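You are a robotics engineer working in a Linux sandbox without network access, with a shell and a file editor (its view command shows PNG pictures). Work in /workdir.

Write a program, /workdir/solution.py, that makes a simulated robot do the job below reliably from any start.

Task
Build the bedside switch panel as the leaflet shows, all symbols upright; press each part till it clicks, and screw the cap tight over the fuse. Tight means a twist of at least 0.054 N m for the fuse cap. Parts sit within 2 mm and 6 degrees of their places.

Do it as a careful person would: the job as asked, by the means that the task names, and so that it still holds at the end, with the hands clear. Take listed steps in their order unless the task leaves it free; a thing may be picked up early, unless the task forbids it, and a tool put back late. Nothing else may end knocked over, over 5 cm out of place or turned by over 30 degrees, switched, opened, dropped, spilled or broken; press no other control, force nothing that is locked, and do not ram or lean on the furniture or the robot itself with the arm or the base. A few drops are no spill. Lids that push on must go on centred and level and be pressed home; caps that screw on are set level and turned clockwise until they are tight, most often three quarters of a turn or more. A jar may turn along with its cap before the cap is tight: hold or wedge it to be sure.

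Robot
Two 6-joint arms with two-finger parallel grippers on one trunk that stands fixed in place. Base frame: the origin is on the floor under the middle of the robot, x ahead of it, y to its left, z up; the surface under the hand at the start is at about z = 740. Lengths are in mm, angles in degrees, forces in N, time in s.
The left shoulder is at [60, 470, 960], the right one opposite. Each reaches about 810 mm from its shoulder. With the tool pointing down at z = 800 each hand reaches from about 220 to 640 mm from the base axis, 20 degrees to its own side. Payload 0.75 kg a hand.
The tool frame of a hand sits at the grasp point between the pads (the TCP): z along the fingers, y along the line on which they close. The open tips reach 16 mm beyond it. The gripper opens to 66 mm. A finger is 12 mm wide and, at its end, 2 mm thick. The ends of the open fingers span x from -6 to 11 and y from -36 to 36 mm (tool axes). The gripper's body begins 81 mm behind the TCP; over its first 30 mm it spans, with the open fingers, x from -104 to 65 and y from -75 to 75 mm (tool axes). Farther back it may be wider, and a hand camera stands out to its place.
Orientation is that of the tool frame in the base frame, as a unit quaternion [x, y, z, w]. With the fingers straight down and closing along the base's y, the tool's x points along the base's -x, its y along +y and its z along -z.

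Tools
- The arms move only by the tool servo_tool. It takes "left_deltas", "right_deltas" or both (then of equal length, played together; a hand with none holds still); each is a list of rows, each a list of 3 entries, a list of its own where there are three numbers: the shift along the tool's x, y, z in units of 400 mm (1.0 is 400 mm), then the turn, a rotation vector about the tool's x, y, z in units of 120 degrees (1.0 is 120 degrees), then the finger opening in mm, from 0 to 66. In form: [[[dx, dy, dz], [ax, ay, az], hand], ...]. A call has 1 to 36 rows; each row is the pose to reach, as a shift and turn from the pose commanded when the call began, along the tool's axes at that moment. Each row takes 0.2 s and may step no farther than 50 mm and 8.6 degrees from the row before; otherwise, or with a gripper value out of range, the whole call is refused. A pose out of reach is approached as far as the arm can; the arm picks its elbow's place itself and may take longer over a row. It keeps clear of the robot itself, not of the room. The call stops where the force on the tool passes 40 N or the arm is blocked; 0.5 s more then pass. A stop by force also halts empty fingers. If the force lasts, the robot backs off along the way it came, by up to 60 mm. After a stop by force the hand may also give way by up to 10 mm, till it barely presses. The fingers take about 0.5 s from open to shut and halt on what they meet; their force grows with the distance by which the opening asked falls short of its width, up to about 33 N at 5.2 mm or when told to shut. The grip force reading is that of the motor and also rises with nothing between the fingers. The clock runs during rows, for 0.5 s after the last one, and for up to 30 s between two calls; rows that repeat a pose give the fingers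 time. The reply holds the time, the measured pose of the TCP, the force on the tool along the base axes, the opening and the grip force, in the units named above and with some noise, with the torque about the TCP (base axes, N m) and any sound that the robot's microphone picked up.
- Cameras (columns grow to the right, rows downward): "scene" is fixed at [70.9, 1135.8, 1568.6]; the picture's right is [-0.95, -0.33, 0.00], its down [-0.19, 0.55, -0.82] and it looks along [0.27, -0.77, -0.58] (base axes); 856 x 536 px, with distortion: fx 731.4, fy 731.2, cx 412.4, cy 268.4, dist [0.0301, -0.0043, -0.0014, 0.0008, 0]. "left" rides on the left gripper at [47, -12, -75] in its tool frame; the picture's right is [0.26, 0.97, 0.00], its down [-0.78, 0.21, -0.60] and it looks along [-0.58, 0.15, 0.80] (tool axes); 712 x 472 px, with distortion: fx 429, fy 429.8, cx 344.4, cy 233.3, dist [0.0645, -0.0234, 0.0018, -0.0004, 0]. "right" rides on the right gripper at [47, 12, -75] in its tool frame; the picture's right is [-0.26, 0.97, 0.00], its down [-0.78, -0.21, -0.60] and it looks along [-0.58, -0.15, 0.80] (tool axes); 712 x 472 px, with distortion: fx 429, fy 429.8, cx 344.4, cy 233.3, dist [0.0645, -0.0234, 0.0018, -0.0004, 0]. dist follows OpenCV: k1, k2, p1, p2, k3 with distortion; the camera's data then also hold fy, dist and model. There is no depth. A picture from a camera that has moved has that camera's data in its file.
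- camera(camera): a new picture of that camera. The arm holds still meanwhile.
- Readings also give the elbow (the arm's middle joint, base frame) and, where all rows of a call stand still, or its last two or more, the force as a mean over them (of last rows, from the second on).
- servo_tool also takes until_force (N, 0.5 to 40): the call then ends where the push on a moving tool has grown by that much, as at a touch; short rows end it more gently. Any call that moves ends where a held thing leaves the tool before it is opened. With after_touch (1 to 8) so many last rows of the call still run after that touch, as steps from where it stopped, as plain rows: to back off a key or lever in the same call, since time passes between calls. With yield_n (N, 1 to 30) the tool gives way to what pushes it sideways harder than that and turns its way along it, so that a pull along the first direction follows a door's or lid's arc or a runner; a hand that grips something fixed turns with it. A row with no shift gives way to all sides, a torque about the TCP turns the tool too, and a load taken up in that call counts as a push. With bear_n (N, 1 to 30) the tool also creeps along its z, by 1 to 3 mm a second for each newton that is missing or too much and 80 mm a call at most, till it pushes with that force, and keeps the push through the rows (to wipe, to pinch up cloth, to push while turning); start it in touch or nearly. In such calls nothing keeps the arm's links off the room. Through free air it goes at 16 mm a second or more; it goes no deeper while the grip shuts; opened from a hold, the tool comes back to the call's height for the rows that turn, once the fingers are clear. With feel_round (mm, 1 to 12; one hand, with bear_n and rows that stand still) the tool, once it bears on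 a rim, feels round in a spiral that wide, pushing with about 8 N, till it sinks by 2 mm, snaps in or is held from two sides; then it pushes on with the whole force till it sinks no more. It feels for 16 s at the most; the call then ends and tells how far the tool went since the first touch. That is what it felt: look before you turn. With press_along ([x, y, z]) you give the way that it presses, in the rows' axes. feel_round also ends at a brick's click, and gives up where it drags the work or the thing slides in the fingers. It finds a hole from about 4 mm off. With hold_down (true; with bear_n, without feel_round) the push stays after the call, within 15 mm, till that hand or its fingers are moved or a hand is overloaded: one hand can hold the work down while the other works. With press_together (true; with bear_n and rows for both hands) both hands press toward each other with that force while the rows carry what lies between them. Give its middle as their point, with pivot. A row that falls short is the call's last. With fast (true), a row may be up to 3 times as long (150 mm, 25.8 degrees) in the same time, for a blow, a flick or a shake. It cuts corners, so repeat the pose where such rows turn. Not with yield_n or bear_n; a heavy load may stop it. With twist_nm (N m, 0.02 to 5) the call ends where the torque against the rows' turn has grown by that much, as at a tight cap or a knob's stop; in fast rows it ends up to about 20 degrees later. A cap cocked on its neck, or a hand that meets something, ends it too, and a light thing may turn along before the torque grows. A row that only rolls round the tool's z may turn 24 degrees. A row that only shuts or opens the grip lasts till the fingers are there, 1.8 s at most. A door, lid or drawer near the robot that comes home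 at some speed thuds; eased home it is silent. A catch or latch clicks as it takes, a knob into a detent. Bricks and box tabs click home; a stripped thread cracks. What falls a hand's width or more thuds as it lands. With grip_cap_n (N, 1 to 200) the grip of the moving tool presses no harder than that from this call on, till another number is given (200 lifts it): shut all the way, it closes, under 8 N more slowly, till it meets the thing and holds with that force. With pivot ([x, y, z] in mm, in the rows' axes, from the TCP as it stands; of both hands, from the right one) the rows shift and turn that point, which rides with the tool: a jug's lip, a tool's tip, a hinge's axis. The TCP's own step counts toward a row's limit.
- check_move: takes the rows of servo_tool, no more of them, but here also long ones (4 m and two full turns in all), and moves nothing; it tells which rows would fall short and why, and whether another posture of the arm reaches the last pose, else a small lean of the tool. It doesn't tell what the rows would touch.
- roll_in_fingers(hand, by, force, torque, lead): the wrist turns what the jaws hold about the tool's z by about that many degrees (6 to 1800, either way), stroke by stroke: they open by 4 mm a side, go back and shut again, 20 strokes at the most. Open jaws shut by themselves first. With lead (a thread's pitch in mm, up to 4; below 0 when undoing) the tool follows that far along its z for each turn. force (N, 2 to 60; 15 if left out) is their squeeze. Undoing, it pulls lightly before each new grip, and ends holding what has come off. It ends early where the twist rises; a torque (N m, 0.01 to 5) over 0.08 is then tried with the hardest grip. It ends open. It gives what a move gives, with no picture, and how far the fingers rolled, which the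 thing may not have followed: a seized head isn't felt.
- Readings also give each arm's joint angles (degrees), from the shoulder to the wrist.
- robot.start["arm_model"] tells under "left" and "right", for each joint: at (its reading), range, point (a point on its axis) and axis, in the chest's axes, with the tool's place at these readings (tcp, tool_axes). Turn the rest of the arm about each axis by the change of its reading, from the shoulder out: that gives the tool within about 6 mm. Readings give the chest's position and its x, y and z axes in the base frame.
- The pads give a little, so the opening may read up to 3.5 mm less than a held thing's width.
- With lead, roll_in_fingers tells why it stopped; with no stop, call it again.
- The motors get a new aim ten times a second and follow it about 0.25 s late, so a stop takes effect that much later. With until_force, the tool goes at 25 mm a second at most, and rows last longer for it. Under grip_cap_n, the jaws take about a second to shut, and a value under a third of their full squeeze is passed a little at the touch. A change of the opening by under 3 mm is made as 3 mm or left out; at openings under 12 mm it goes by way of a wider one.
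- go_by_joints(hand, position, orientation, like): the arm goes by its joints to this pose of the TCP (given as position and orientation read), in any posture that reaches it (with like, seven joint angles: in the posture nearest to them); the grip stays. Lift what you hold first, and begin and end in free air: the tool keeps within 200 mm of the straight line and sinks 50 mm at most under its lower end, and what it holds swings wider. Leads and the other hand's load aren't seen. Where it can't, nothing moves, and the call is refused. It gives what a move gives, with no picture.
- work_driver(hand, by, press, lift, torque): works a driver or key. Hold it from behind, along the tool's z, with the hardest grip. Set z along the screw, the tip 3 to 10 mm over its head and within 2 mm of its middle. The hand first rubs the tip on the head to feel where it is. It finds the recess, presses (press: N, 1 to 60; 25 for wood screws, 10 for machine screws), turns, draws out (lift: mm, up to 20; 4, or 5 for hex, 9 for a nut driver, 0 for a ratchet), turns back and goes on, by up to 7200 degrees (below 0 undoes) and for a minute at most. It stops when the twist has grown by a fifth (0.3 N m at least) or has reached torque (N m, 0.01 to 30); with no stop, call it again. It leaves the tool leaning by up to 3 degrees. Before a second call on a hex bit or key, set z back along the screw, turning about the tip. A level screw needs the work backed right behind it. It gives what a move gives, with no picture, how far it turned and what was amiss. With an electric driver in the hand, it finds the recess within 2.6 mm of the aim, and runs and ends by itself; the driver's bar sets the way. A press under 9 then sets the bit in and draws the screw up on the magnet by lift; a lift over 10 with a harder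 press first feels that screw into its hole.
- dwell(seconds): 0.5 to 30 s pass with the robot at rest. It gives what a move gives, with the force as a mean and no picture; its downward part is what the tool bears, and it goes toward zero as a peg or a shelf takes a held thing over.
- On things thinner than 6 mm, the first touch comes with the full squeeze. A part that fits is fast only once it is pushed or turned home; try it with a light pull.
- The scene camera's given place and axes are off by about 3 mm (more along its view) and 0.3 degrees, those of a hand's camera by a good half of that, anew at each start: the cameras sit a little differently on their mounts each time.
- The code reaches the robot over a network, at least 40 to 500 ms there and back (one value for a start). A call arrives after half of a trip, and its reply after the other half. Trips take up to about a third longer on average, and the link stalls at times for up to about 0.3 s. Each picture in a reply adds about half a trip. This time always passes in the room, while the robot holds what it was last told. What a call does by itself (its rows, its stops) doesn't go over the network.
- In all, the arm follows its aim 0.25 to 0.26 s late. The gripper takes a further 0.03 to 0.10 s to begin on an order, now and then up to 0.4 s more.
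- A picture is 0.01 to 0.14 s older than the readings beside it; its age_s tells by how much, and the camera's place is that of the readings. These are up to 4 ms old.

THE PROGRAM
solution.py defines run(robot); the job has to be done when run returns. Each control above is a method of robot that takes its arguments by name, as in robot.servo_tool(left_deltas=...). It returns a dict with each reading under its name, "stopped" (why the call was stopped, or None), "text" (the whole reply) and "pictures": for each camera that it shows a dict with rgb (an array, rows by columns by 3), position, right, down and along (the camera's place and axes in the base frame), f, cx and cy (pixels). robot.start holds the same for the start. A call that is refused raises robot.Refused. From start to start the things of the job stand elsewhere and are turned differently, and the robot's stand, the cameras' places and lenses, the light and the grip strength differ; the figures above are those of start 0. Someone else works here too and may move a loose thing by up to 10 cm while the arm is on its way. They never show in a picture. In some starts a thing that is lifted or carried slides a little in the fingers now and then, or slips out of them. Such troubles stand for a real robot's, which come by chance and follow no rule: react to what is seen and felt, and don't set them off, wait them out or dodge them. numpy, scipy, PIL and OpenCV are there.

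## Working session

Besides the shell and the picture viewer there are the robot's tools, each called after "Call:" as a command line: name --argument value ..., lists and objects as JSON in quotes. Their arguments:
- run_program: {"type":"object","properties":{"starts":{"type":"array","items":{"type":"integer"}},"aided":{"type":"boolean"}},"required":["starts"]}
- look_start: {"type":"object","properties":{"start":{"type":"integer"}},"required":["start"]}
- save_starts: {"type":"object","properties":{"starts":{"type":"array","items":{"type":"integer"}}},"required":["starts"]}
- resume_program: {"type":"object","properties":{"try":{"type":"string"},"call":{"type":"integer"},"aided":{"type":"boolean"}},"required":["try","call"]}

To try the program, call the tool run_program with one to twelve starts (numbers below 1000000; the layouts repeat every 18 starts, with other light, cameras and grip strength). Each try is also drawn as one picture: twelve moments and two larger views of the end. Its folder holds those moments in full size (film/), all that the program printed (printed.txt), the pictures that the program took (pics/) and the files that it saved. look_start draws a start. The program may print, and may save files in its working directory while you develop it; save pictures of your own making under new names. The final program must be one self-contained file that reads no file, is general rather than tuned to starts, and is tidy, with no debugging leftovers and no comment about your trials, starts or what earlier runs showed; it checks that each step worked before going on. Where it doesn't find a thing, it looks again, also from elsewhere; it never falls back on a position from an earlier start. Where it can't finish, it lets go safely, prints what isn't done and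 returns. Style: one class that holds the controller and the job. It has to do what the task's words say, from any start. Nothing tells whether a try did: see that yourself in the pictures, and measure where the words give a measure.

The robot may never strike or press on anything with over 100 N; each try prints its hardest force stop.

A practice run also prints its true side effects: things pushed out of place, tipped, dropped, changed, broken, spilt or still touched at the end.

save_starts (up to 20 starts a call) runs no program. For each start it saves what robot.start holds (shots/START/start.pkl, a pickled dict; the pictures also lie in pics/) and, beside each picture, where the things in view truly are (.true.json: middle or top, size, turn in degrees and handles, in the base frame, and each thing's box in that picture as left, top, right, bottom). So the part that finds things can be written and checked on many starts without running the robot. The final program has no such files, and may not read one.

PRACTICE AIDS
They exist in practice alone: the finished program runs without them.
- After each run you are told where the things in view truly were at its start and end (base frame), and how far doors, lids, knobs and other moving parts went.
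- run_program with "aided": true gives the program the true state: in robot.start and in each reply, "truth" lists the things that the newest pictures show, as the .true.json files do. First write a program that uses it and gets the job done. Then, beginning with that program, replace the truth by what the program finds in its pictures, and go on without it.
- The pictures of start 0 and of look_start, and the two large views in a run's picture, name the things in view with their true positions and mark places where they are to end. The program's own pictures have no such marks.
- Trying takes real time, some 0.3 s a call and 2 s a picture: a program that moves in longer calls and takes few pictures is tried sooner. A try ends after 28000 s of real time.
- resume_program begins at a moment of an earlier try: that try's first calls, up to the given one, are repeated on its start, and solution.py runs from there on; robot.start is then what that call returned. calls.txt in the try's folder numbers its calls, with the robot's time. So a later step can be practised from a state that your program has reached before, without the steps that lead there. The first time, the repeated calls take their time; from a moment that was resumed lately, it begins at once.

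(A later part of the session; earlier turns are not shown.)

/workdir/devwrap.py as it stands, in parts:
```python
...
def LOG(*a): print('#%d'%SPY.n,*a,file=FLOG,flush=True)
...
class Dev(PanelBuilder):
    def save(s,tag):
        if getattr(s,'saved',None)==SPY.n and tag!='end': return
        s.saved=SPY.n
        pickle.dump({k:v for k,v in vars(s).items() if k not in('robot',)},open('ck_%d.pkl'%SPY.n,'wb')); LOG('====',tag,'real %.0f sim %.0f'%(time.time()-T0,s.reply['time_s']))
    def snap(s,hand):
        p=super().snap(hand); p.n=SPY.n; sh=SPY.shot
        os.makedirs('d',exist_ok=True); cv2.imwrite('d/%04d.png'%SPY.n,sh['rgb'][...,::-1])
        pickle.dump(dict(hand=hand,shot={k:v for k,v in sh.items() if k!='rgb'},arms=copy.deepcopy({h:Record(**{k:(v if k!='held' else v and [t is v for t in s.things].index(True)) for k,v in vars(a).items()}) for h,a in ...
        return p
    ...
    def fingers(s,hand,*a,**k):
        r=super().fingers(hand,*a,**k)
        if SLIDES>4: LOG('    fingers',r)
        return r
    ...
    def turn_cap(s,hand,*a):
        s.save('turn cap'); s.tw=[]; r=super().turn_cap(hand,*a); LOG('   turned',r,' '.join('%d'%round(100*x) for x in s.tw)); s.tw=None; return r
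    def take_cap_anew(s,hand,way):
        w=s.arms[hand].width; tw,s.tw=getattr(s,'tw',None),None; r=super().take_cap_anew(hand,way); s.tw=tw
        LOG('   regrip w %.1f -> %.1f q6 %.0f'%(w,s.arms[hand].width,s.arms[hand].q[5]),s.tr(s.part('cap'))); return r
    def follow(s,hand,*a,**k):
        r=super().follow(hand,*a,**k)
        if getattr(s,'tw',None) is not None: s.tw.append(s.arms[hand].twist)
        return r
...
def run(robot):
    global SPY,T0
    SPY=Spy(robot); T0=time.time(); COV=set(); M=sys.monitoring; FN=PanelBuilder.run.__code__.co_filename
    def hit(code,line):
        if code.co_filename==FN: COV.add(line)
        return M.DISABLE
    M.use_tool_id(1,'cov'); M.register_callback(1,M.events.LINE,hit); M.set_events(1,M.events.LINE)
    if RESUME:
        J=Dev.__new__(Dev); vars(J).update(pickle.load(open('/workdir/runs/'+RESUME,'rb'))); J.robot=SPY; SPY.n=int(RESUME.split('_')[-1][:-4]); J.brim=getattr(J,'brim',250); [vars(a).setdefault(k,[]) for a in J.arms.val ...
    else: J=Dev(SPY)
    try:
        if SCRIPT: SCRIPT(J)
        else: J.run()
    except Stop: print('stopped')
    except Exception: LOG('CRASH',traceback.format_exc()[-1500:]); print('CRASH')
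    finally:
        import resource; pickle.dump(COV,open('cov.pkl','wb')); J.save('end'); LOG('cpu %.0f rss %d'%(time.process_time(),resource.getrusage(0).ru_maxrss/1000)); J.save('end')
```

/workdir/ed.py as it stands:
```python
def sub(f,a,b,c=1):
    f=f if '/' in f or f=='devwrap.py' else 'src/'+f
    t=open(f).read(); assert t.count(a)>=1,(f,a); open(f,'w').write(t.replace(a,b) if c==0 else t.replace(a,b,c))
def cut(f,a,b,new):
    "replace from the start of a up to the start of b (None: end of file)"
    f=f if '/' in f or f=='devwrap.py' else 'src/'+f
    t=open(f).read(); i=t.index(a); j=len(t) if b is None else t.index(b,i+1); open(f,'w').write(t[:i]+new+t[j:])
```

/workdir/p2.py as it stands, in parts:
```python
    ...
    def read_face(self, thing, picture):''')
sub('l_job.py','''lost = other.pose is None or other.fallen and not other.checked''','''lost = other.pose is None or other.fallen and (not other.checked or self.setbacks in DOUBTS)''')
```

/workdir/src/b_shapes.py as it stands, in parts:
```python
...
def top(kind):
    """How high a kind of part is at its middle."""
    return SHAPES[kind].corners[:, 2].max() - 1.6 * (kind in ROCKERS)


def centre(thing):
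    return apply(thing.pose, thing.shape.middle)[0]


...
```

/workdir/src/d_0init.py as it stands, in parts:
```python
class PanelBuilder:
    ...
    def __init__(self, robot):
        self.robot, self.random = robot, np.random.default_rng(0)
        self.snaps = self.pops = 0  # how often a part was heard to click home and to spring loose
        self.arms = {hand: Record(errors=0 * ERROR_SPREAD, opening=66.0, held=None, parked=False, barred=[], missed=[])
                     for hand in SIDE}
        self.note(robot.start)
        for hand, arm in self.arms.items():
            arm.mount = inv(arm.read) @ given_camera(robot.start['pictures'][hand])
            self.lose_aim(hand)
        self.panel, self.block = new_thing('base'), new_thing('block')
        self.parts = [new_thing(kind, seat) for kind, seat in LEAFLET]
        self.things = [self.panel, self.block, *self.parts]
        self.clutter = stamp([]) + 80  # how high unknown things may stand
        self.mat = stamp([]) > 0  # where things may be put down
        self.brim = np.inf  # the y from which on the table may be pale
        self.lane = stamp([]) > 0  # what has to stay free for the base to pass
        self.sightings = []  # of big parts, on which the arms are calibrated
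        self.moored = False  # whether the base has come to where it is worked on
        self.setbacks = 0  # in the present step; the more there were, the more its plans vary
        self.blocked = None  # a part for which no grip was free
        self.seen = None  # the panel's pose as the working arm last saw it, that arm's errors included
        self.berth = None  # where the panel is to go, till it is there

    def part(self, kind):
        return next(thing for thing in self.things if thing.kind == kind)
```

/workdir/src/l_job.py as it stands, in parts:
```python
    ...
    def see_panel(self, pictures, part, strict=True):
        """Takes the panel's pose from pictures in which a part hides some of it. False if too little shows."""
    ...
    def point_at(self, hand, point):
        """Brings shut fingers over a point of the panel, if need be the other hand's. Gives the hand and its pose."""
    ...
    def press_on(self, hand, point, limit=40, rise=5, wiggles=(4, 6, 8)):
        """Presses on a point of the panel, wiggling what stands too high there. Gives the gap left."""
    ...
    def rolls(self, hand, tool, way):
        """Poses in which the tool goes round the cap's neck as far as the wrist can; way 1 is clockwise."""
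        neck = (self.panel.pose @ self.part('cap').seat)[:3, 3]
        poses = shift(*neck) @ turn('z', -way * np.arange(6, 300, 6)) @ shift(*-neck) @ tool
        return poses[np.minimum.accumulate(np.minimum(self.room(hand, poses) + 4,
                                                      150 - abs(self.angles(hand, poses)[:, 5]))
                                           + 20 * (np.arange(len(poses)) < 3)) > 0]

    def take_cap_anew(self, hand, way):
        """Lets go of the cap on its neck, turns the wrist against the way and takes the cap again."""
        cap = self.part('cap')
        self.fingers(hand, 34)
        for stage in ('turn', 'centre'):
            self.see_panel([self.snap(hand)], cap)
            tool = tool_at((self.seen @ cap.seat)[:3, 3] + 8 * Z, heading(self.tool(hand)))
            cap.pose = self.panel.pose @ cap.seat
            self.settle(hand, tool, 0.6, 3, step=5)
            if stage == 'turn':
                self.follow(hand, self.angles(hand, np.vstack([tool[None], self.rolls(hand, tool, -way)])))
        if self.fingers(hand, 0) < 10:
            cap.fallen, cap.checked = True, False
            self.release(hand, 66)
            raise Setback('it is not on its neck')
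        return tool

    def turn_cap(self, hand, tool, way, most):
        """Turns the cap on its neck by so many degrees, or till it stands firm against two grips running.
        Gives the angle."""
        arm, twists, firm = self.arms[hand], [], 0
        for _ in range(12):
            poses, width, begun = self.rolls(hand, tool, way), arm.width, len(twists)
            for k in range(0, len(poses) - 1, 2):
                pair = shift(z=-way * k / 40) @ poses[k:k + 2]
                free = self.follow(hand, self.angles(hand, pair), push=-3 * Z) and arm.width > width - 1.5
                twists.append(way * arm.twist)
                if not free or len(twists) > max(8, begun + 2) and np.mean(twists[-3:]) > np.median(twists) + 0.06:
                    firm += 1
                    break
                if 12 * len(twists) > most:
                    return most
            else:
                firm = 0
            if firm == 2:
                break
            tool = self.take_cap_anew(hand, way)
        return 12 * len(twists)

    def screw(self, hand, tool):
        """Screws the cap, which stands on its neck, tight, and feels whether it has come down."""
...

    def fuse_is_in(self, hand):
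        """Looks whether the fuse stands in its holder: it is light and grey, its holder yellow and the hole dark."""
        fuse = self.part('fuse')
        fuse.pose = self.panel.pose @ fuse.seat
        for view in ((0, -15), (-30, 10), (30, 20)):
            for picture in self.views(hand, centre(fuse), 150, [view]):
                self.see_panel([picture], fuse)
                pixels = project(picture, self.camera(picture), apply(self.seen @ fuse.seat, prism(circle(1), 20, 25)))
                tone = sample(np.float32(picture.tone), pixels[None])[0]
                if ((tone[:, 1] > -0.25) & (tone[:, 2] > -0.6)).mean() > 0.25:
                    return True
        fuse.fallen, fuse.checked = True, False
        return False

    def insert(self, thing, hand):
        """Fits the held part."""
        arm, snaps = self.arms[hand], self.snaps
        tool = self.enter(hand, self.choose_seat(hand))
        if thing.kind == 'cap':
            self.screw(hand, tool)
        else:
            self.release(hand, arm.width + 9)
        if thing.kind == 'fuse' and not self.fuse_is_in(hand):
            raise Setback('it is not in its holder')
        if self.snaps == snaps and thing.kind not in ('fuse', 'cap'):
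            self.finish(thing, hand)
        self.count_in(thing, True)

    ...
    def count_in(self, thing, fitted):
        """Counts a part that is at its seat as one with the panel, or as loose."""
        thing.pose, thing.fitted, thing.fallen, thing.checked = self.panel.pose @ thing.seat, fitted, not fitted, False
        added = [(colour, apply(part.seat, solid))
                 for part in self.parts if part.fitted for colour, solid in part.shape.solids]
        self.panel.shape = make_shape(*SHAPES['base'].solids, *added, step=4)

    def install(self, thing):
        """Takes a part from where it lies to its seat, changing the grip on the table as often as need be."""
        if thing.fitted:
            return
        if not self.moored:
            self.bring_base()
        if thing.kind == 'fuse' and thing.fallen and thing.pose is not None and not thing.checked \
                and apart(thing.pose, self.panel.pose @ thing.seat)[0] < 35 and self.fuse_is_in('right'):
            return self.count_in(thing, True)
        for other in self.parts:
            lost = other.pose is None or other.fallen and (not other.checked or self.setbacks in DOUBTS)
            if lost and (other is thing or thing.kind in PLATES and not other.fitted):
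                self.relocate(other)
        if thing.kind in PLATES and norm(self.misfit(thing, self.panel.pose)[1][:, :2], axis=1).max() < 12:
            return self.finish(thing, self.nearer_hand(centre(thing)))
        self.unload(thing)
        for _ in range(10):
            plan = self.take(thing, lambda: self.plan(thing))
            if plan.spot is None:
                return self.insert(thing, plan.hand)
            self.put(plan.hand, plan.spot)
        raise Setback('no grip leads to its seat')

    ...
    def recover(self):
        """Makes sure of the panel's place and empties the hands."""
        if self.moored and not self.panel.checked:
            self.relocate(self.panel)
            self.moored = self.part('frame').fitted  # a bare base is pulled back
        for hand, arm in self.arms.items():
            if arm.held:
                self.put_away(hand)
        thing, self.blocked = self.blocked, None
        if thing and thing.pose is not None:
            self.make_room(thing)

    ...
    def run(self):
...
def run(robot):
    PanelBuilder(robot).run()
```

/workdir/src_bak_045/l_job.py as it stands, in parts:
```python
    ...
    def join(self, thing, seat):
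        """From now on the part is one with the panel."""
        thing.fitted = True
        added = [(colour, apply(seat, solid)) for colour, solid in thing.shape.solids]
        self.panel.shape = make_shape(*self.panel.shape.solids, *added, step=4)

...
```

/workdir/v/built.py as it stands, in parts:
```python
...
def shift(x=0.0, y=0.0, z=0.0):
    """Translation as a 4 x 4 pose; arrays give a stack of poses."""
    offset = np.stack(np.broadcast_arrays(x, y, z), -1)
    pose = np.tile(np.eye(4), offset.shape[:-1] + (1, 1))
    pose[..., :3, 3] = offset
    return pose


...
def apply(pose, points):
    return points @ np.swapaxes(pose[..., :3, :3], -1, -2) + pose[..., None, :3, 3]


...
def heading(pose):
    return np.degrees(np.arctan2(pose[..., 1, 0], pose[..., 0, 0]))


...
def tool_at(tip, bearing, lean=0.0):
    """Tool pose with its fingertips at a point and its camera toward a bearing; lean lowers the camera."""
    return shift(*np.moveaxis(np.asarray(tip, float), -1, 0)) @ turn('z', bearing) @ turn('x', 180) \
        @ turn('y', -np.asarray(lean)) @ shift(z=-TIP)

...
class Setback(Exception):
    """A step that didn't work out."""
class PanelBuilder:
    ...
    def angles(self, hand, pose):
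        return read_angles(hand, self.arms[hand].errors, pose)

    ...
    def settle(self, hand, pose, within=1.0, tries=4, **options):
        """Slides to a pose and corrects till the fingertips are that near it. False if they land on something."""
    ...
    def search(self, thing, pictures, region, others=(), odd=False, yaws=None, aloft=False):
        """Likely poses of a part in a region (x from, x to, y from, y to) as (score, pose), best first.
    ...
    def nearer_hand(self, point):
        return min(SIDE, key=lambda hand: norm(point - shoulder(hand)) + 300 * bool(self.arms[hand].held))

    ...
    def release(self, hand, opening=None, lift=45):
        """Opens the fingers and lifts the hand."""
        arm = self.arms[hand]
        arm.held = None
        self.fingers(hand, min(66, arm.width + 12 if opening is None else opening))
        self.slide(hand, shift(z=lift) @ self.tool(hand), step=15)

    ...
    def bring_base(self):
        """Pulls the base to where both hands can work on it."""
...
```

```bash
cd /workdir && cat > an71.py <<'E'
import glob,re,numpy as np
rows=[]
for f in sorted(glob.glob('runs/0[4-9]*_start*/log.txt')):
    for l in open(f):
        m=re.search(r'turned (\d+) (.*)',l)
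        if m and len(m.group(2).split())>60:
            t=np.array(m.group(2).split(),float)
            ex=np.array([t[i-3:i].mean()-np.median(t[:i]) for i in range(9,len(t)+1)])
            if t[-3:].mean()<10: print('odd',f,t[-8:]); continue
            rows.append((f[5:17],np.median(t),t[:-7].std(),ex[:-7].max(),ex[-1],t[:-7].max(),t[-3:].min()))
a=np.array([r[1:] for r in rows]); print(len(a))
for k,n in enumerate(['median','sd','max false excess','final excess','max single free','min of last three']): print(n,np.percentile(a[:,k],[0,5,50,95,100]).round(1))
for r in rows:
    if r[3]>8 or r[4]<20: print(r)
E
python3 an71.py; grep -h -A12 "regrip" runs/08[4-7]*/log.txt runs/091*/log.txt | grep -A9 "turned" | grep "aim\|press_on" | head -5; for f in runs/0[7-9]*_start*/log.txt; do grep -B3 "turned [0-9]" $f | grep aim | head -1 | cut -c1-80; done
```

```text
odd runs/042_start0/log.txt [ 5. -4. -2.  0.  3.  2. -1.  5.]
74
median [0. 1. 2. 3. 4.]
sd [1.8 2.1 3.  3.8 4.1]
max false excess [1.7 2.3 3.7 5.9 7. ]
final excess [16.7 19.4 24.3 28.2 35. ]
max single free [ 6.   6.6  9.  12.  13. ]
min of last three [ 6.  12.6 19.  26.  30. ]
('055_start1/l', np.float64(4.0), np.float64(3.355366992494411), np.float64(5.333333333333334), np.float64(18.333333333333332), np.float64(9.0), np.float64(17.0))
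('070_start23/', np.float64(2.0), np.float64(3.478673655676525), np.float64(4.666666666666667), np.float64(19.666666666666668), np.float64(8.0), np.float64(16.0))
('072_start36/', np.float64(3.0), np.float64(2.9345701776682005), np.float64(4.333333333333333), np.float64(19.0), np.float64(11.0), np.float64(15.0))
('085_start60/', np.float64(1.0), np.float64(2.551173779718071), np.float64(2.1666666666666665), np.float64(19.666666666666668), np.float64(8.0), np.float64(13.0))
('086_start64/', np.float64(3.0), np.float64(2.0816196655726436), np.float64(2.333333333333333), np.float64(18.333333333333332), np.float64(7.0), np.float64(15.0))
('092_start76/', np.float64(2.0), np.float64(3.683637288532815), np.float64(6.333333333333333), np.float64(16.666666666666668), np.float64(12.0), np.float64(6.0))
#902    press_on [56.2 -35.0 87.3] gap -0.2 12 0
#1007    press_on [56.2 -35.0 87.3] gap 0.1 12 0
#855    press_on [56.2 -35.0 87.3] gap -0.6 12 0
#838    press_on [56.2 -35.0 87.3] gap -1.0 12 0
#779    press_on [56.2 -35.0 87.3] gap -0.6 12 0
#811   aim 0.86/242 panel moved [0.5 -0.4 1.2 -0.0 0.0 0.1]
#807   aim 0.74/240 panel moved [-0.4 -0.2 0.6 -0.0 -0.1 0.1]
#1049   aim 0.79/295 panel moved [-0.7 -0.6 0.9 -0.2 -0.2 -0.3]
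#804   aim 0.80/233 panel moved [-0.6 -0.2 0.5 -0.0 -0.1 0.0]
#968   aim 0.73/264 panel moved [-0.2 0.3 0.8 0.1 0.0 -0.0]
#846   aim 0.78/280 panel moved [-0.6 0.3 0.6 -0.2 -0.0 0.3]
#844   aim 0.74/437 panel moved [-0.7 0.0 0.5 0.1 -0.0 -0.4]
#766   aim 0.87/230 panel moved [-0.4 0.2 1.0 -0.1 0.1 0.1]
#973   aim 0.84/228 panel moved [-0.1 -0.0 0.4 -0.1 0.0 -0.1]
#823   aim 0.79/241 panel moved [0.4 -0.9 0.9 0.0 -0.0 -0.4]
#862   aim 0.70/157 panel moved [1.4 0.0 0.5 0.1 -0.1 0.1]
#835   aim 0.70/219 panel moved [0.4 -0.4 1.1 -0.2 -0.0 -0.1]
#891   aim 0.79/228 panel moved [-1.4 0.3 0.5 0.0 -0.1 -0.2]
#899   aim 0.85/243 panel moved [0.3 -0.2 1.1 -0.0 0.1 0.2]
#838   aim 0.84/214 panel moved [0.3 0.1 0.8 -0.0 0.0 0.3]
#831   aim 0.79/258 panel moved [0.7 0.5 0.8 -0.1 0.0 0.1]
#794   aim 0.78/224 panel moved [-0.1 0.0 0.2 -0.3 -0.0 0.1]
#928   aim 0.81/312 panel moved [0.5 -1.3 0.8 -0.0 -0.1 -0.6]
#847   aim 0.80/235 panel moved [-0.1 -0.5 0.7 -0.2 0.0 0.3]
#847   aim 0.72/293 panel moved [-0.0 0.0 0.6 -0.3 -0.1 0.1]
#822   aim 0.80/226 panel moved [0.0 0.3 0.9 -0.1 0.0 0.0]
#888   aim 0.65/430 panel moved [-0.5 0.4 0.5 0.2 0.0 0.0]
#881   aim 0.65/422 panel moved [0.3 0.1 0.7 0.1 -0.0 -0.2]
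#989   aim 0.75/228 panel moved [0.2 -0.4 1.0 -0.0 -0.0 0.2]
#833   aim 0.58/271 panel moved [1.5 -1.9 2.6 -0.1 -0.2 -3.2]
#816   aim 0.82/239 panel moved [0.3 -0.1 0.6 -0.2 -0.1 -0.3]
#761   aim 0.73/234 panel moved [1.3 -1.0 0.6 -0.1 -0.0 0.0]
#867   aim 0.81/243 panel moved [0.2 0.1 0.5 -0.0 -0.0 0.0]
#822   aim 0.78/226 panel moved [-0.4 -0.1 0.5 -0.1 -0.1 0.0]
#866   aim 0.86/243 panel moved [-0.4 0.4 0.8 0.0 -0.1 0.0]
#836   aim 0.85/260 panel moved [-0.2 0.1 0.9 -0.1 0.0 0.0]
#884   aim 0.77/219 panel moved [1.1 -0.6 0.6 -0.1 -0.1 0.2]
#908   aim 0.76/215 panel moved [-0.2 0.4 0.2 -0.1 -0.0 -0.1]
#871   aim 0.74/271 panel moved [-0.1 -0.0 0.9 -0.2 -0.1 -0.1]
#805   aim 0.83/254 panel moved [-0.0 0.5 1.1 0.0 0.0 -0.1]
#923   aim 0.90/226 panel moved [0.4 -0.1 1.1 0.1 -0.0 0.0]
#924   aim 0.78/249 panel moved [0.8 -1.3 0.8 0.0 -0.0 -0.5]
#841   aim 0.83/261 panel moved [-0.2 -0.7 0.8 -0.2 0.1 -0.5]
#828   aim 0.79/220 panel moved [-0.3 -0.5 0.6 -0.0 -0.0 -0.0]
#928   aim 0.79/304 panel moved [-0.2 -0.3 0.3 -0.1 -0.0 0.0]
#856   aim 0.76/236 panel moved [0.1 -0.2 0.7 -0.0 -0.1 -0.1]
#1050   aim 0.83/299 panel moved [0.3 0.4 0.8 -0.2 -0.1 -0.1]
#773   aim 0.81/258 panel moved [0.7 -0.4 0.7 -0.0 0.1 0.2]
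#849   aim 0.65/342 panel moved [1.1 0.3 1.0 -0.0 0.0 -0.0]
#901   aim 0.73/256 panel moved [-0.1 -0.2 0.8 -0.2 -0.1 0.1]
```

```bash
cd /workdir && cat > an72.py <<'E'
import glob,re,numpy as np
seqs=[]
for f in sorted(glob.glob('runs/0[5-9]*_start*/log.txt')):
    for l in open(f):
        m=re.search(r'turned (\d+) (.*)',l)
        if m and len(m.group(2).split())>10: seqs.append((f[5:17],np.array(m.group(2).split(),float)))
for n,th in ((1,16),(2,12),(2,13),(3,11),(3,12)):
    fal=[];left=[]
    for f,t in seqs:
        ex=np.array([t[i-n:i].mean()-np.median(t[:i]) for i in range(9,len(t)+1)])
        tight=t[-3:].mean()>10
        fal.append(ex[:-6].max() if tight and len(ex)>6 else ex.max())
        if tight: left.append(len(ex)-1-np.argmax(ex>th) if (ex>th).any() else -1)
    print(n,th,'worst false',np.sort(fal)[-4:].round(1),'steps saved against the old end',np.unique(left,return_counts=True))
E
python3 an72.py
```

```text
1 16 worst false [10.  10.  10.5 11. ] steps saved against the old end (array([0, 1, 2, 3]), array([ 1,  4, 21, 42]))
2 12 worst false [7.5 7.5 8.  8.5] steps saved against the old end (array([0, 1, 2, 3]), array([ 1,  2, 27, 38]))
2 13 worst false [7.5 7.5 8.  8.5] steps saved against the old end (array([0, 1, 2, 3]), array([ 1,  3, 35, 29]))
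3 11 worst false [6.3 7.  7.  7.3] steps saved against the old end (array([0, 1, 2, 3]), array([ 1,  3, 47, 17]))
3 12 worst false [6.3 7.  7.  7.3] steps saved against the old end (array([0, 1, 2, 3]), array([ 1,  4, 48, 15]))
```

```bash
cd /workdir && python3 - <<'E'
from ed import *
s=open('src/l_job.py').read()
a=s.index("    def take_cap_anew(self, hand, way):"); b=s.index("    def fuse_is_in(self, hand):")
new='''    def take_cap_anew(self, hand, way):
        """Opens the fingers round the cap on its neck, turns the wrist against the way and takes the cap."""
        cap = self.part('cap')
        self.fingers(hand, 34)
        for stage in ('turn', 'centre'):
            self.see_panel([self.snap(hand)], cap)
            tool = tool_at((self.seen @ cap.seat)[:3, 3] + 8 * Z, heading(self.tool(hand)))
            cap.pose = self.panel.pose @ cap.seat
            self.settle(hand, tool, 0.6, 3, step=5)
            if stage == 'turn':
                self.follow(hand, self.angles(hand, np.vstack([tool[None], self.rolls(hand, tool, -way)])))
        if self.fingers(hand, 0) < 10:
            cap.fallen, cap.checked, self.twists = True, False, []
            self.release(hand, 66)
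            raise Setback('it is not on its neck')
        return tool

    def stands_firm(self):
        """Whether the twist on the cap has risen well above that of its free turning."""
        return len(self.twists) > 8 and np.mean(self.twists[-2:]) > np.median(self.twists) + 0.13

    def turn_cap(self, hand, way, steps, tool=None):
        """Turns the cap on its neck, grip by grip, till it stands firm or has made so many steps of 12 degrees.
        tool: the pose in which the hand already holds it."""
        arm = self.arms[hand]
        for _ in range(12):
            poses = self.rolls(hand, self.take_cap_anew(hand, way) if tool is None else tool, way)
            width, tool = arm.width, None
            for k in range(0, len(poses) - 1, 2):
                free = self.follow(hand, self.angles(hand, shift(z=-way * k / 40) @ poses[k:k + 2]), push=-3 * Z)
                self.twists.append(way * arm.twist)
                if self.stands_firm() or len(self.twists) >= steps:
                    return
                if not free or arm.width < width - 1.5:
                    break

    def screw(self, hand, tool=None):
        """Screws the cap, which stands on its neck, tight, and feels whether it has come down.
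        Without the pose of a tool that holds the cap, it goes on after a setback."""
        arm, cap = self.arms[hand], self.part('cap')
        arm.held, cap.pose, crown = None, self.panel.pose @ cap.seat, apply(cap.seat, top('cap') * Z)[0]
        if tool is None:
            hand, _ = self.point_at(hand, crown)
        if not self.stands_firm():
            self.turn_cap(hand, 1, 125, tool)
            self.release(hand, 30)
        self.see_panel([self.snap(hand)], cap)  # it may have turned along
        if abs(self.press_on(hand, crown, 5)) > 2.2:
            self.unscrew(hand, cap)
            raise Setback('it does not take the thread')
        self.count_in(cap, True)

    def unscrew(self, hand, cap):
        """Undoes the turns that the cap has made, and keeps it in the fingers."""
        arm, steps = self.arms[hand], 3 + len(self.twists) * self.stands_firm()
        self.twists = []
        self.turn_cap(hand, -1, steps)
        self.twists = []
        arm.held, arm.hold, arm.grip = cap, arm.width, inv(shift(z=4) @ cap.pose) @ self.tool(hand)

'''
s=s[:a]+new+s[b:]
open('src/l_job.py','w').write(s)
sub('l_job.py','''        if thing.kind == 'cap':
            self.screw(hand, tool)
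        else:
            self.release(hand, arm.width + 9)
        if thing.kind == 'fuse' and not self.fuse_is_in(hand):
            raise Setback('it is not in its holder')
        if self.snaps == snaps and thing.kind not in ('fuse', 'cap'):
''','''        if thing.kind == 'cap':
            return self.screw(hand, shift(z=3.8) @ tool)
        self.release(hand, arm.width + 9)
        if thing.kind == 'fuse' and not self.fuse_is_in(hand):
            raise Setback('it is not in its holder')
        if self.snaps == snaps and thing.kind != 'fuse':
''')
sub('l_job.py','''            self.bring_base()
        if thing.kind == 'fuse' and thing.fallen''','''            self.bring_base()
        if thing.kind == 'cap' and self.twists:
            return self.screw(self.nearer_hand(centre(thing)))
        if thing.kind == 'fuse' and thing.fallen''')
sub('l_job.py','''            self.moored = self.part('frame').fitted  # a bare base is pulled back
''','''            self.seen, self.moored = self.panel.pose, self.part('frame').fitted  # a bare base is pulled back
''')
sub('d_0init.py','''        self.berth = None  # where the panel is to go, till it is there
''','''        self.berth = None  # where the panel is to go, till it is there
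        self.twists = []  # the twist at each step by which the cap has been turned on its neck
''')
s=open('devwrap.py').read()
s=s.replace("s.save('turn cap'); s.tw=[]; r=super().turn_cap(hand,*a); LOG('   turned',r,' '.join('%d'%round(100*x) for x in s.tw)); s.tw=None; return r",
"s.save('turn cap')\n        try: return super().turn_cap(hand,*a)\n        finally: LOG('   turned',12*len(s.twists),' '.join('%d'%round(100*x) for x in s.twists))")
s=s.replace("J.pops=getattr(J,'pops',0);","J.pops=getattr(J,'pops',0); J.twists=getattr(J,'twists',[]);")
open('devwrap.py','w').write(s)
E
grep -n "def top" -A3 src/b_shapes.py; cat mk.py; cat s1.py; cat sdrop.py | head -30
```

```text
137:def top(kind):
138-    """How high a kind of part is at its middle."""
139-    return SHAPES[kind].corners[:, 2].max() - 1.6 * (kind in ROCKERS)
140-
--
175:def top_view(shape, pose, xs, ys):
176-    """Height and solid number of a shape's top over a grid; the height is -inf beside it."""
177-    origins = np.stack(np.meshgrid(xs, ys, [2000.0], indexing='ij'), -1).reshape(-1, 3)
178-    hits = cast(shape.planes, apply(inv(pose), origins), np.tile(-pose[2, :3], (len(origins), 1)))
"mk.py final | mk.py dev [stop=..] [resume=..] [script=file] [max=n]"
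import sys,glob
src=''.join(open(f).read() for f in sorted(glob.glob('/workdir/src/*.py')))
if sys.argv[1]=='dev':
    o=dict(a.split('=') for a in sys.argv[2:])
    src+='\n'+open('/workdir/devwrap.py').read()+'\nSTOP_AT=%r; RESUME=%r; MAX_SETBACKS=%s; SCRIPT=None\n'%(o.get('stop'),o.get('resume'),o.get('max',6))+(open(o['script']).read() if 'script' in o else '')
compile(src,'solution.py','exec'); open('/workdir/solution.py','w').write(src); print(len(src.split('\n')),'lines')
def SCRIPT(J):
    ch=J.part('charger')
    ch.pose,ch.fallen,ch.checked,ch.known=J.panel.pose@ch.seat@shift(z=2),True,True,False
    LOG('#### ghost',J.attempt('charger',J.install,ch))
    pr=J.part('privacy'); J.nset=0
    pr.pose,pr.fallen,pr.checked,pr.known=J.panel.pose@pr.seat@shift(z=60),True,False,False
    LOG('#### over',J.attempt('privacy',J.install,pr))
    J.run()
REAL=Dev.insert
def dropping(s,t,h):
    xy,z=s.drop; a=s.arms[h]; seat=s.choose_seat(h).copy(); seat[:3,3]=[*xy,z]
    s.travel(h,s.panel.pose@seat@a.grip); t.pose=s.tool(h)@inv(a.grip); a.held=None; t.fallen,t.checked=True,False
    s.fingers(h,66); s.fingers(h,66); s.snap(h); LOG('#### DROPPED',t.kind,s.drop,[x for x in SPY.truth if NAME.get(x['name'])==t.kind])
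def drops(J,kind,L):
    t=[p for p in J.parts if p.kind==kind and not p.fitted][0]; Dev.insert=dropping
    for J.drop in L:
        J.nset=0
        if not J.attempt(kind,J.install,t,tries=6): LOG('#### FAILED'); raise Stop()
    Dev.insert=REAL; J.nset=0
    if not J.attempt(kind,J.install,t,tries=6): LOG('#### FAILED'); raise Stop()
```

```bash
cd /workdir && python3 - <<'E'
from ed import *
sub('l_job.py',"cap.fallen, cap.checked, self.twists = True, False, []","cap.fallen, cap.checked, self.twists = True, False, None")
sub('l_job.py','''        self.twists = []
        self.turn_cap(hand, -1, steps)
        self.twists = []
''','''        self.twists = []
        self.turn_cap(hand, -1, steps)
        self.twists = None
''')
sub('l_job.py','''        if thing.kind == 'cap':
            return self.screw(hand, shift(z=3.8) @ tool)
''','''        if thing.kind == 'cap':
            arm.held, self.twists = None, []
            return self.screw(hand, shift(z=3.8) @ tool)
''')
sub('l_job.py','''        arm, cap = self.arms[hand], self.part('cap')
        arm.held, cap.pose, crown = None, self.panel.pose @ cap.seat, apply(cap.seat, top('cap') * Z)[0]
''','''        cap = self.part('cap')
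        cap.pose, crown = self.panel.pose @ cap.seat, apply(cap.seat, top('cap') * Z)[0]
''')
sub('l_job.py',"if thing.kind == 'cap' and self.twists:","if thing.kind == 'cap' and self.twists is not None:")
sub('d_0init.py',"self.twists = []  # the twist at each step by which the cap has been turned on its neck","self.twists = None  # while the cap is on its neck: the twist at each step by which it has been turned")
s=open('devwrap.py').read()
s=s.replace("J.twists=getattr(J,'twists',[]);","J.twists=getattr(J,'twists',None);").replace("12*len(s.twists),' '.join('%d'%round(100*x) for x in s.twists))","12*len(s.twists or []),' '.join('%d'%round(100*x) for x in s.twists or []))")
open('devwrap.py','w').write(s)
E
cat > s1.py <<'E'
def SCRIPT(J):
    real=Dev.see_panel; realp=Dev.press_on; st=Record(mid=0,end=0,gap=0)
    def see(s,pictures,part,**k):
        if part.kind=='cap' and s.twists is not None and st.gap:
            if len(s.twists)>30 and not st.mid:
                st.mid=1; s.panel.checked=False; raise Setback('PLANTED mid')
            if s.stands_firm() and not st.end:
                st.end=1; s.panel.checked=False; raise Setback('PLANTED end')
        return real(s,pictures,part,**k)
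    def press(s,*a):
        r=realp(s,*a)
        if s.twists is not None and not st.gap and not s.part('cap').fitted: st.gap=1; LOG('PLANTED gap'); return 3.0
        return r
    Dev.see_panel=see; Dev.press_on=press
    J.run()
E
python3 mk.py dev max=10 resume=095_start85/ck_658.pkl script=s1.py; ls runs/095_start85/ck_658.pkl
```

```text
2354 lines
runs/095_start85/ck_658.pkl
```

Call:
resume_program --try "095_start85" --call 658 --aided true

```text
start 85: the program ran to its end; ended at 1477 s after 347 calls; force stops 0; side effects: none; picture: runs/096_start85/film.png
truly, at the start (base frame, mm): switch panel base middle [589.0, 83.0, 766.0], turned -92.0 degrees; fuse middle [494.0, -227.0, 756.0], turned -95.0 degrees; grid frame middle [599.0, 414.0, 745.0], turned 89.0 degrees; light switch middle [514.0, 246.0, 751.0], turned 154.0 degrees; light switch middle [387.0, -46.0, 751.0], turned 105.0 degrees; lamp switch middle [374.0, 349.0, 751.0], turned 41.0 degrees; cooling switch middle [444.0, 433.0, 751.0], turned -94.0 degrees; fan regulator middle [325.0, 254.0, 761.0], turned 151.0 degrees; socket module middle [409.0, 182.0, 755.0], turned -167.0 degrees; charger module middle [352.0, -296.0, 751.0], turned 170.0 degrees; privacy switch middle [595.0, 254.0, 751.0], turned 59.0 degrees; housekeeping switch middle [436.0, 67.0, 751.0], turned 140.0 degrees; fuse holder middle [353.0, 426.0, 751.0], turned -56.0 degrees; fuse cap middle [521.0, -128.0, 749.0], turned -159.0 degrees; cover plate middle [640.0, -182.0, 745.0], turned -106.0 degrees; regulator knob middle [428.0, -122.0, 747.0], turned 52.0 degrees
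truly, at the end (base frame, mm): switch panel base middle [367.0, 32.0, 766.0], turned -93.0 degrees; grid frame middle [367.0, 32.0, 793.0], turned -93.0 degrees; light switch middle [406.0, 86.0, 795.0], turned -93.0 degrees; light switch middle [404.0, 63.0, 795.0], turned -94.0 degrees; lamp switch middle [403.0, 41.0, 795.0], turned -93.0 degrees; cooling switch middle [402.0, 18.0, 795.0], turned -93.0 degrees; fan regulator middle [400.0, -15.0, 798.0], turned -93.0 degrees; socket module middle [335.0, 79.0, 793.0], turned -93.0 degrees; charger module middle [333.0, 45.0, 793.0], turned -93.0 degrees; privacy switch middle [332.0, 22.0, 795.0], turned -94.0 degrees; housekeeping switch middle [330.0, 0.0, 795.0], turned -93.0 degrees; fuse holder middle [329.0, -23.0, 795.0], turned -93.0 degrees; fuse cap middle [329.0, -23.0, 818.0], turned -121.0 degrees; cover plate middle [367.0, 32.0, 799.0], turned -93.0 degrees; regulator knob middle [400.0, -15.0, 816.0], turned 47.0 degrees; pickle pot middle [424.0, 567.0, 759.0], turned -90.0 degrees
cap PLANTED mid
cap PLANTED end
The panel is built.
```

```bash
cd /workdir; grep -v "slide push" runs/096_start85/log.txt | cut -c1-330
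```

```text
#658   plan cap right lean 0 q [38.0 60.0 49.0 -3.0 69.0 79.0] -> None 0.1s
#660   observe cap True 0.69/77 [519.5 -129.3 0.0] y-100.5 t0.0 known moved 0.8 3.9 | true cap d=[-1.5 -1.3 0.5] y-159 t0 z740.0
#665 ==== insert cap real 7 sim 1043
#667   hold cap w 16.5 0.67/56 [-0.3 0.9 -1.1 -0.0 -0.0 0.5] | true cap d=[-2.7 0.1 -0.7] y59 t0 z833.0
#667   aim 0.81/341 panel moved [0.0 -0.7 0.4 -0.3 -0.2 0.1]
#673 ==== turn cap real 25 sim 1057
#697   aim 0.77/133 panel moved [0.2 -0.3 0.8 -0.1 0.1 -0.0]
#703   aim 0.71/217 panel moved [-0.4 -0.1 0.9 -0.1 -0.1 -0.0]
#707    regrip w 16.5 -> 16.2 q6 -150 | true cap d=[-2.3 0.1 -3.2] y159 t0 z811.0
#733   aim 0.75/145 panel moved [0.0 -0.1 0.8 -0.1 0.1 -0.2]
#739   aim 0.72/219 panel moved [-0.2 -0.1 0.7 -0.2 -0.1 0.1]
#743    regrip w 15.5 -> 16.2 q6 -150 | true cap d=[-2.6 0.3 -1.2] y-126 t0 z810.0
#769   aim 0.74/145 panel moved [0.9 -0.1 0.9 -0.1 0.0 -0.1]
#775   aim 0.71/224 panel moved [-0.5 -0.0 0.6 -0.2 -0.1 -0.1]
#779    regrip w 16.2 -> 16.2 q6 -150 | true cap d=[-1.8 -0.0 -0.2] y-52 t0 z809.0
#786    turned 924 3 7 6 4 3 3 5 9 1 4 0 2 0 1 4 2 2 -1 0 3 0 3 2 7 2 4 3 1 5 5 4 -2 9 4 1 0 1 -1 2 2 4 0 5 2 2 -2 4 2 5 2 6 3 7 3 0 2 8 2 8 5 1 3 1 -3 5 -1 1 -1 1 0 7 3 0 3 12 10 32
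#789   aim 0.82/462 panel moved [-0.2 0.2 1.0 -0.0 -0.1 -0.0]
#799    press_on [56.2 -35.0 87.3] gap -0.3 13 1
#799 PLANTED gap
#799 ==== turn cap real 291 sim 1207
#801   aim 0.84/466 panel moved [-0.2 0.3 0.8 0.1 -0.0 -0.0]
#805   aim 0.75/158 panel moved [0.5 -0.7 0.6 -0.2 0.1 0.1]
#807    regrip w 0.0 -> 16.5 q6 146 | true cap d=[-2.0 -0.2 -0.2] y-121 t0 z808.0
#833   aim 0.72/235 panel moved [-0.1 0.0 0.5 -0.2 -0.1 -0.2]
#839   aim 0.78/161 panel moved [-0.4 0.3 0.5 -0.2 0.1 0.1]
#843    regrip w 16.5 -> 16.2 q6 147 | true cap d=[-1.7 0.3 -1.2] y163 t0 z810.0
#869    turned 576 13 8 7 2 1 2 3 5 -1 2 0 4 -2 0 -1 2 5 1 2 7 2 6 -1 1 0 5 5 2 -2 6 -3 5 -2 4 1 4 -1 -1 2 -1 -1 2 0 0 1 6 0 3
#869 !! SETBACK <run_path>.Setback: PLANTED mid
#876   observe base True 0.85/3241 [368.7 32.0 0.0] y-92.7 t0.0  moved 1.0 0.1 | true base d=[-1.8 0.1 15.8] y-93 t0 z740.0
#880 ==== turn cap real 437 sim 1317
#882   aim 0.85/464 panel moved [-0.7 -0.1 0.8 0.2 -0.0 -0.0]
#885   aim 0.72/230 panel moved [0.5 -0.8 0.6 -0.2 -0.1 -0.0]
#887    regrip w 0.0 -> 15.8 q6 -149 | true cap d=[-2.8 -0.1 -2.2] y93 t0 z811.0
#913   aim 0.77/133 panel moved [0.4 -0.1 0.8 -0.0 0.1 0.1]
#919   aim 0.73/242 panel moved [-0.2 -0.0 0.7 -0.1 -0.1 -0.0]
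#923    regrip w 15.5 -> 16.2 q6 -149 | true cap d=[-2.0 -0.3 -1.2] y174 t0 z810.0
#949   aim 0.73/154 panel moved [1.3 -2.1 0.7 -0.1 0.0 -0.7]
#954   aim 0.72/227 panel moved [-0.1 -0.3 0.8 -0.2 -0.1 -0.1]
#958    regrip w 16.2 -> 16.2 q6 -148 | true cap d=[-2.1 0.1 -0.2] y-115 t0 z808.0
#959    turned 1164 13 8 7 2 1 2 3 5 -1 2 0 4 -2 0 -1 2 5 1 2 7 2 6 -1 1 0 5 5 2 -2 6 -3 5 -2 4 1 4 -1 -1 2 -1 -1 2 0 0 1 6 0 3 6 -2 6 7 4 5 2 6 -2 3 0 1 1 5 -2 8 1 1 3 3 -1 0 -2 4 6 6 6 2 3 2 4 2 6 8 -1 7 -1 2 5 3 3 3 5 -1 -2 1 10 17 17
#962 !! SETBACK <run_path>.Setback: PLANTED end
#969   observe base True 0.85/3241 [366.0 31.3 0.0] y-93.6 t0.0  moved 0.7 0.0 | true base d=[-1.5 -0.7 15.8] y-93 t0 z740.0
#974   aim 0.81/207 panel moved [-0.4 -0.2 0.9 0.1 0.1 -0.0]
#980    press_on [56.2 -35.0 87.3] gap 0.1 13 1
#980 ==== knob real 636 sim 1450
#980   plan knob right lean 12 q [42.0 41.0 90.0 8.0 38.0 -44.0] -> None 0.1s
#982   observe knob True 0.71/92 [426.4 -122.6 -0.0] y-169.8 t0.0 known moved 0.8 5.0 | true knob d=[-1.6 -0.6 0.5] y52 t0 z740.0
#982   plan knob right lean 12 q [41.0 42.0 87.0 11.0 42.0 -62.0] -> None 0.1s
#988 ==== insert knob real 644 sim 1458
#990   hold knob w 22.1 0.76/65 [-0.3 1.0 0.8 -0.0 -0.1 0.6] | true knob d=[-1.9 -1.1 0.8] y48 t0 z833.0
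#990   aim 0.80/334 panel moved [0.6 0.1 0.8 -0.0 -0.0 0.1]
#999     heard: snap
#1002 ==== clearing the hands real 671 sim 1474
#1005 FINAL [] 0.88
#1005 ==== end real 674 sim 1477
#1005 cpu 14 rss 283
#1005 ==== end real 674 sim 1477
```

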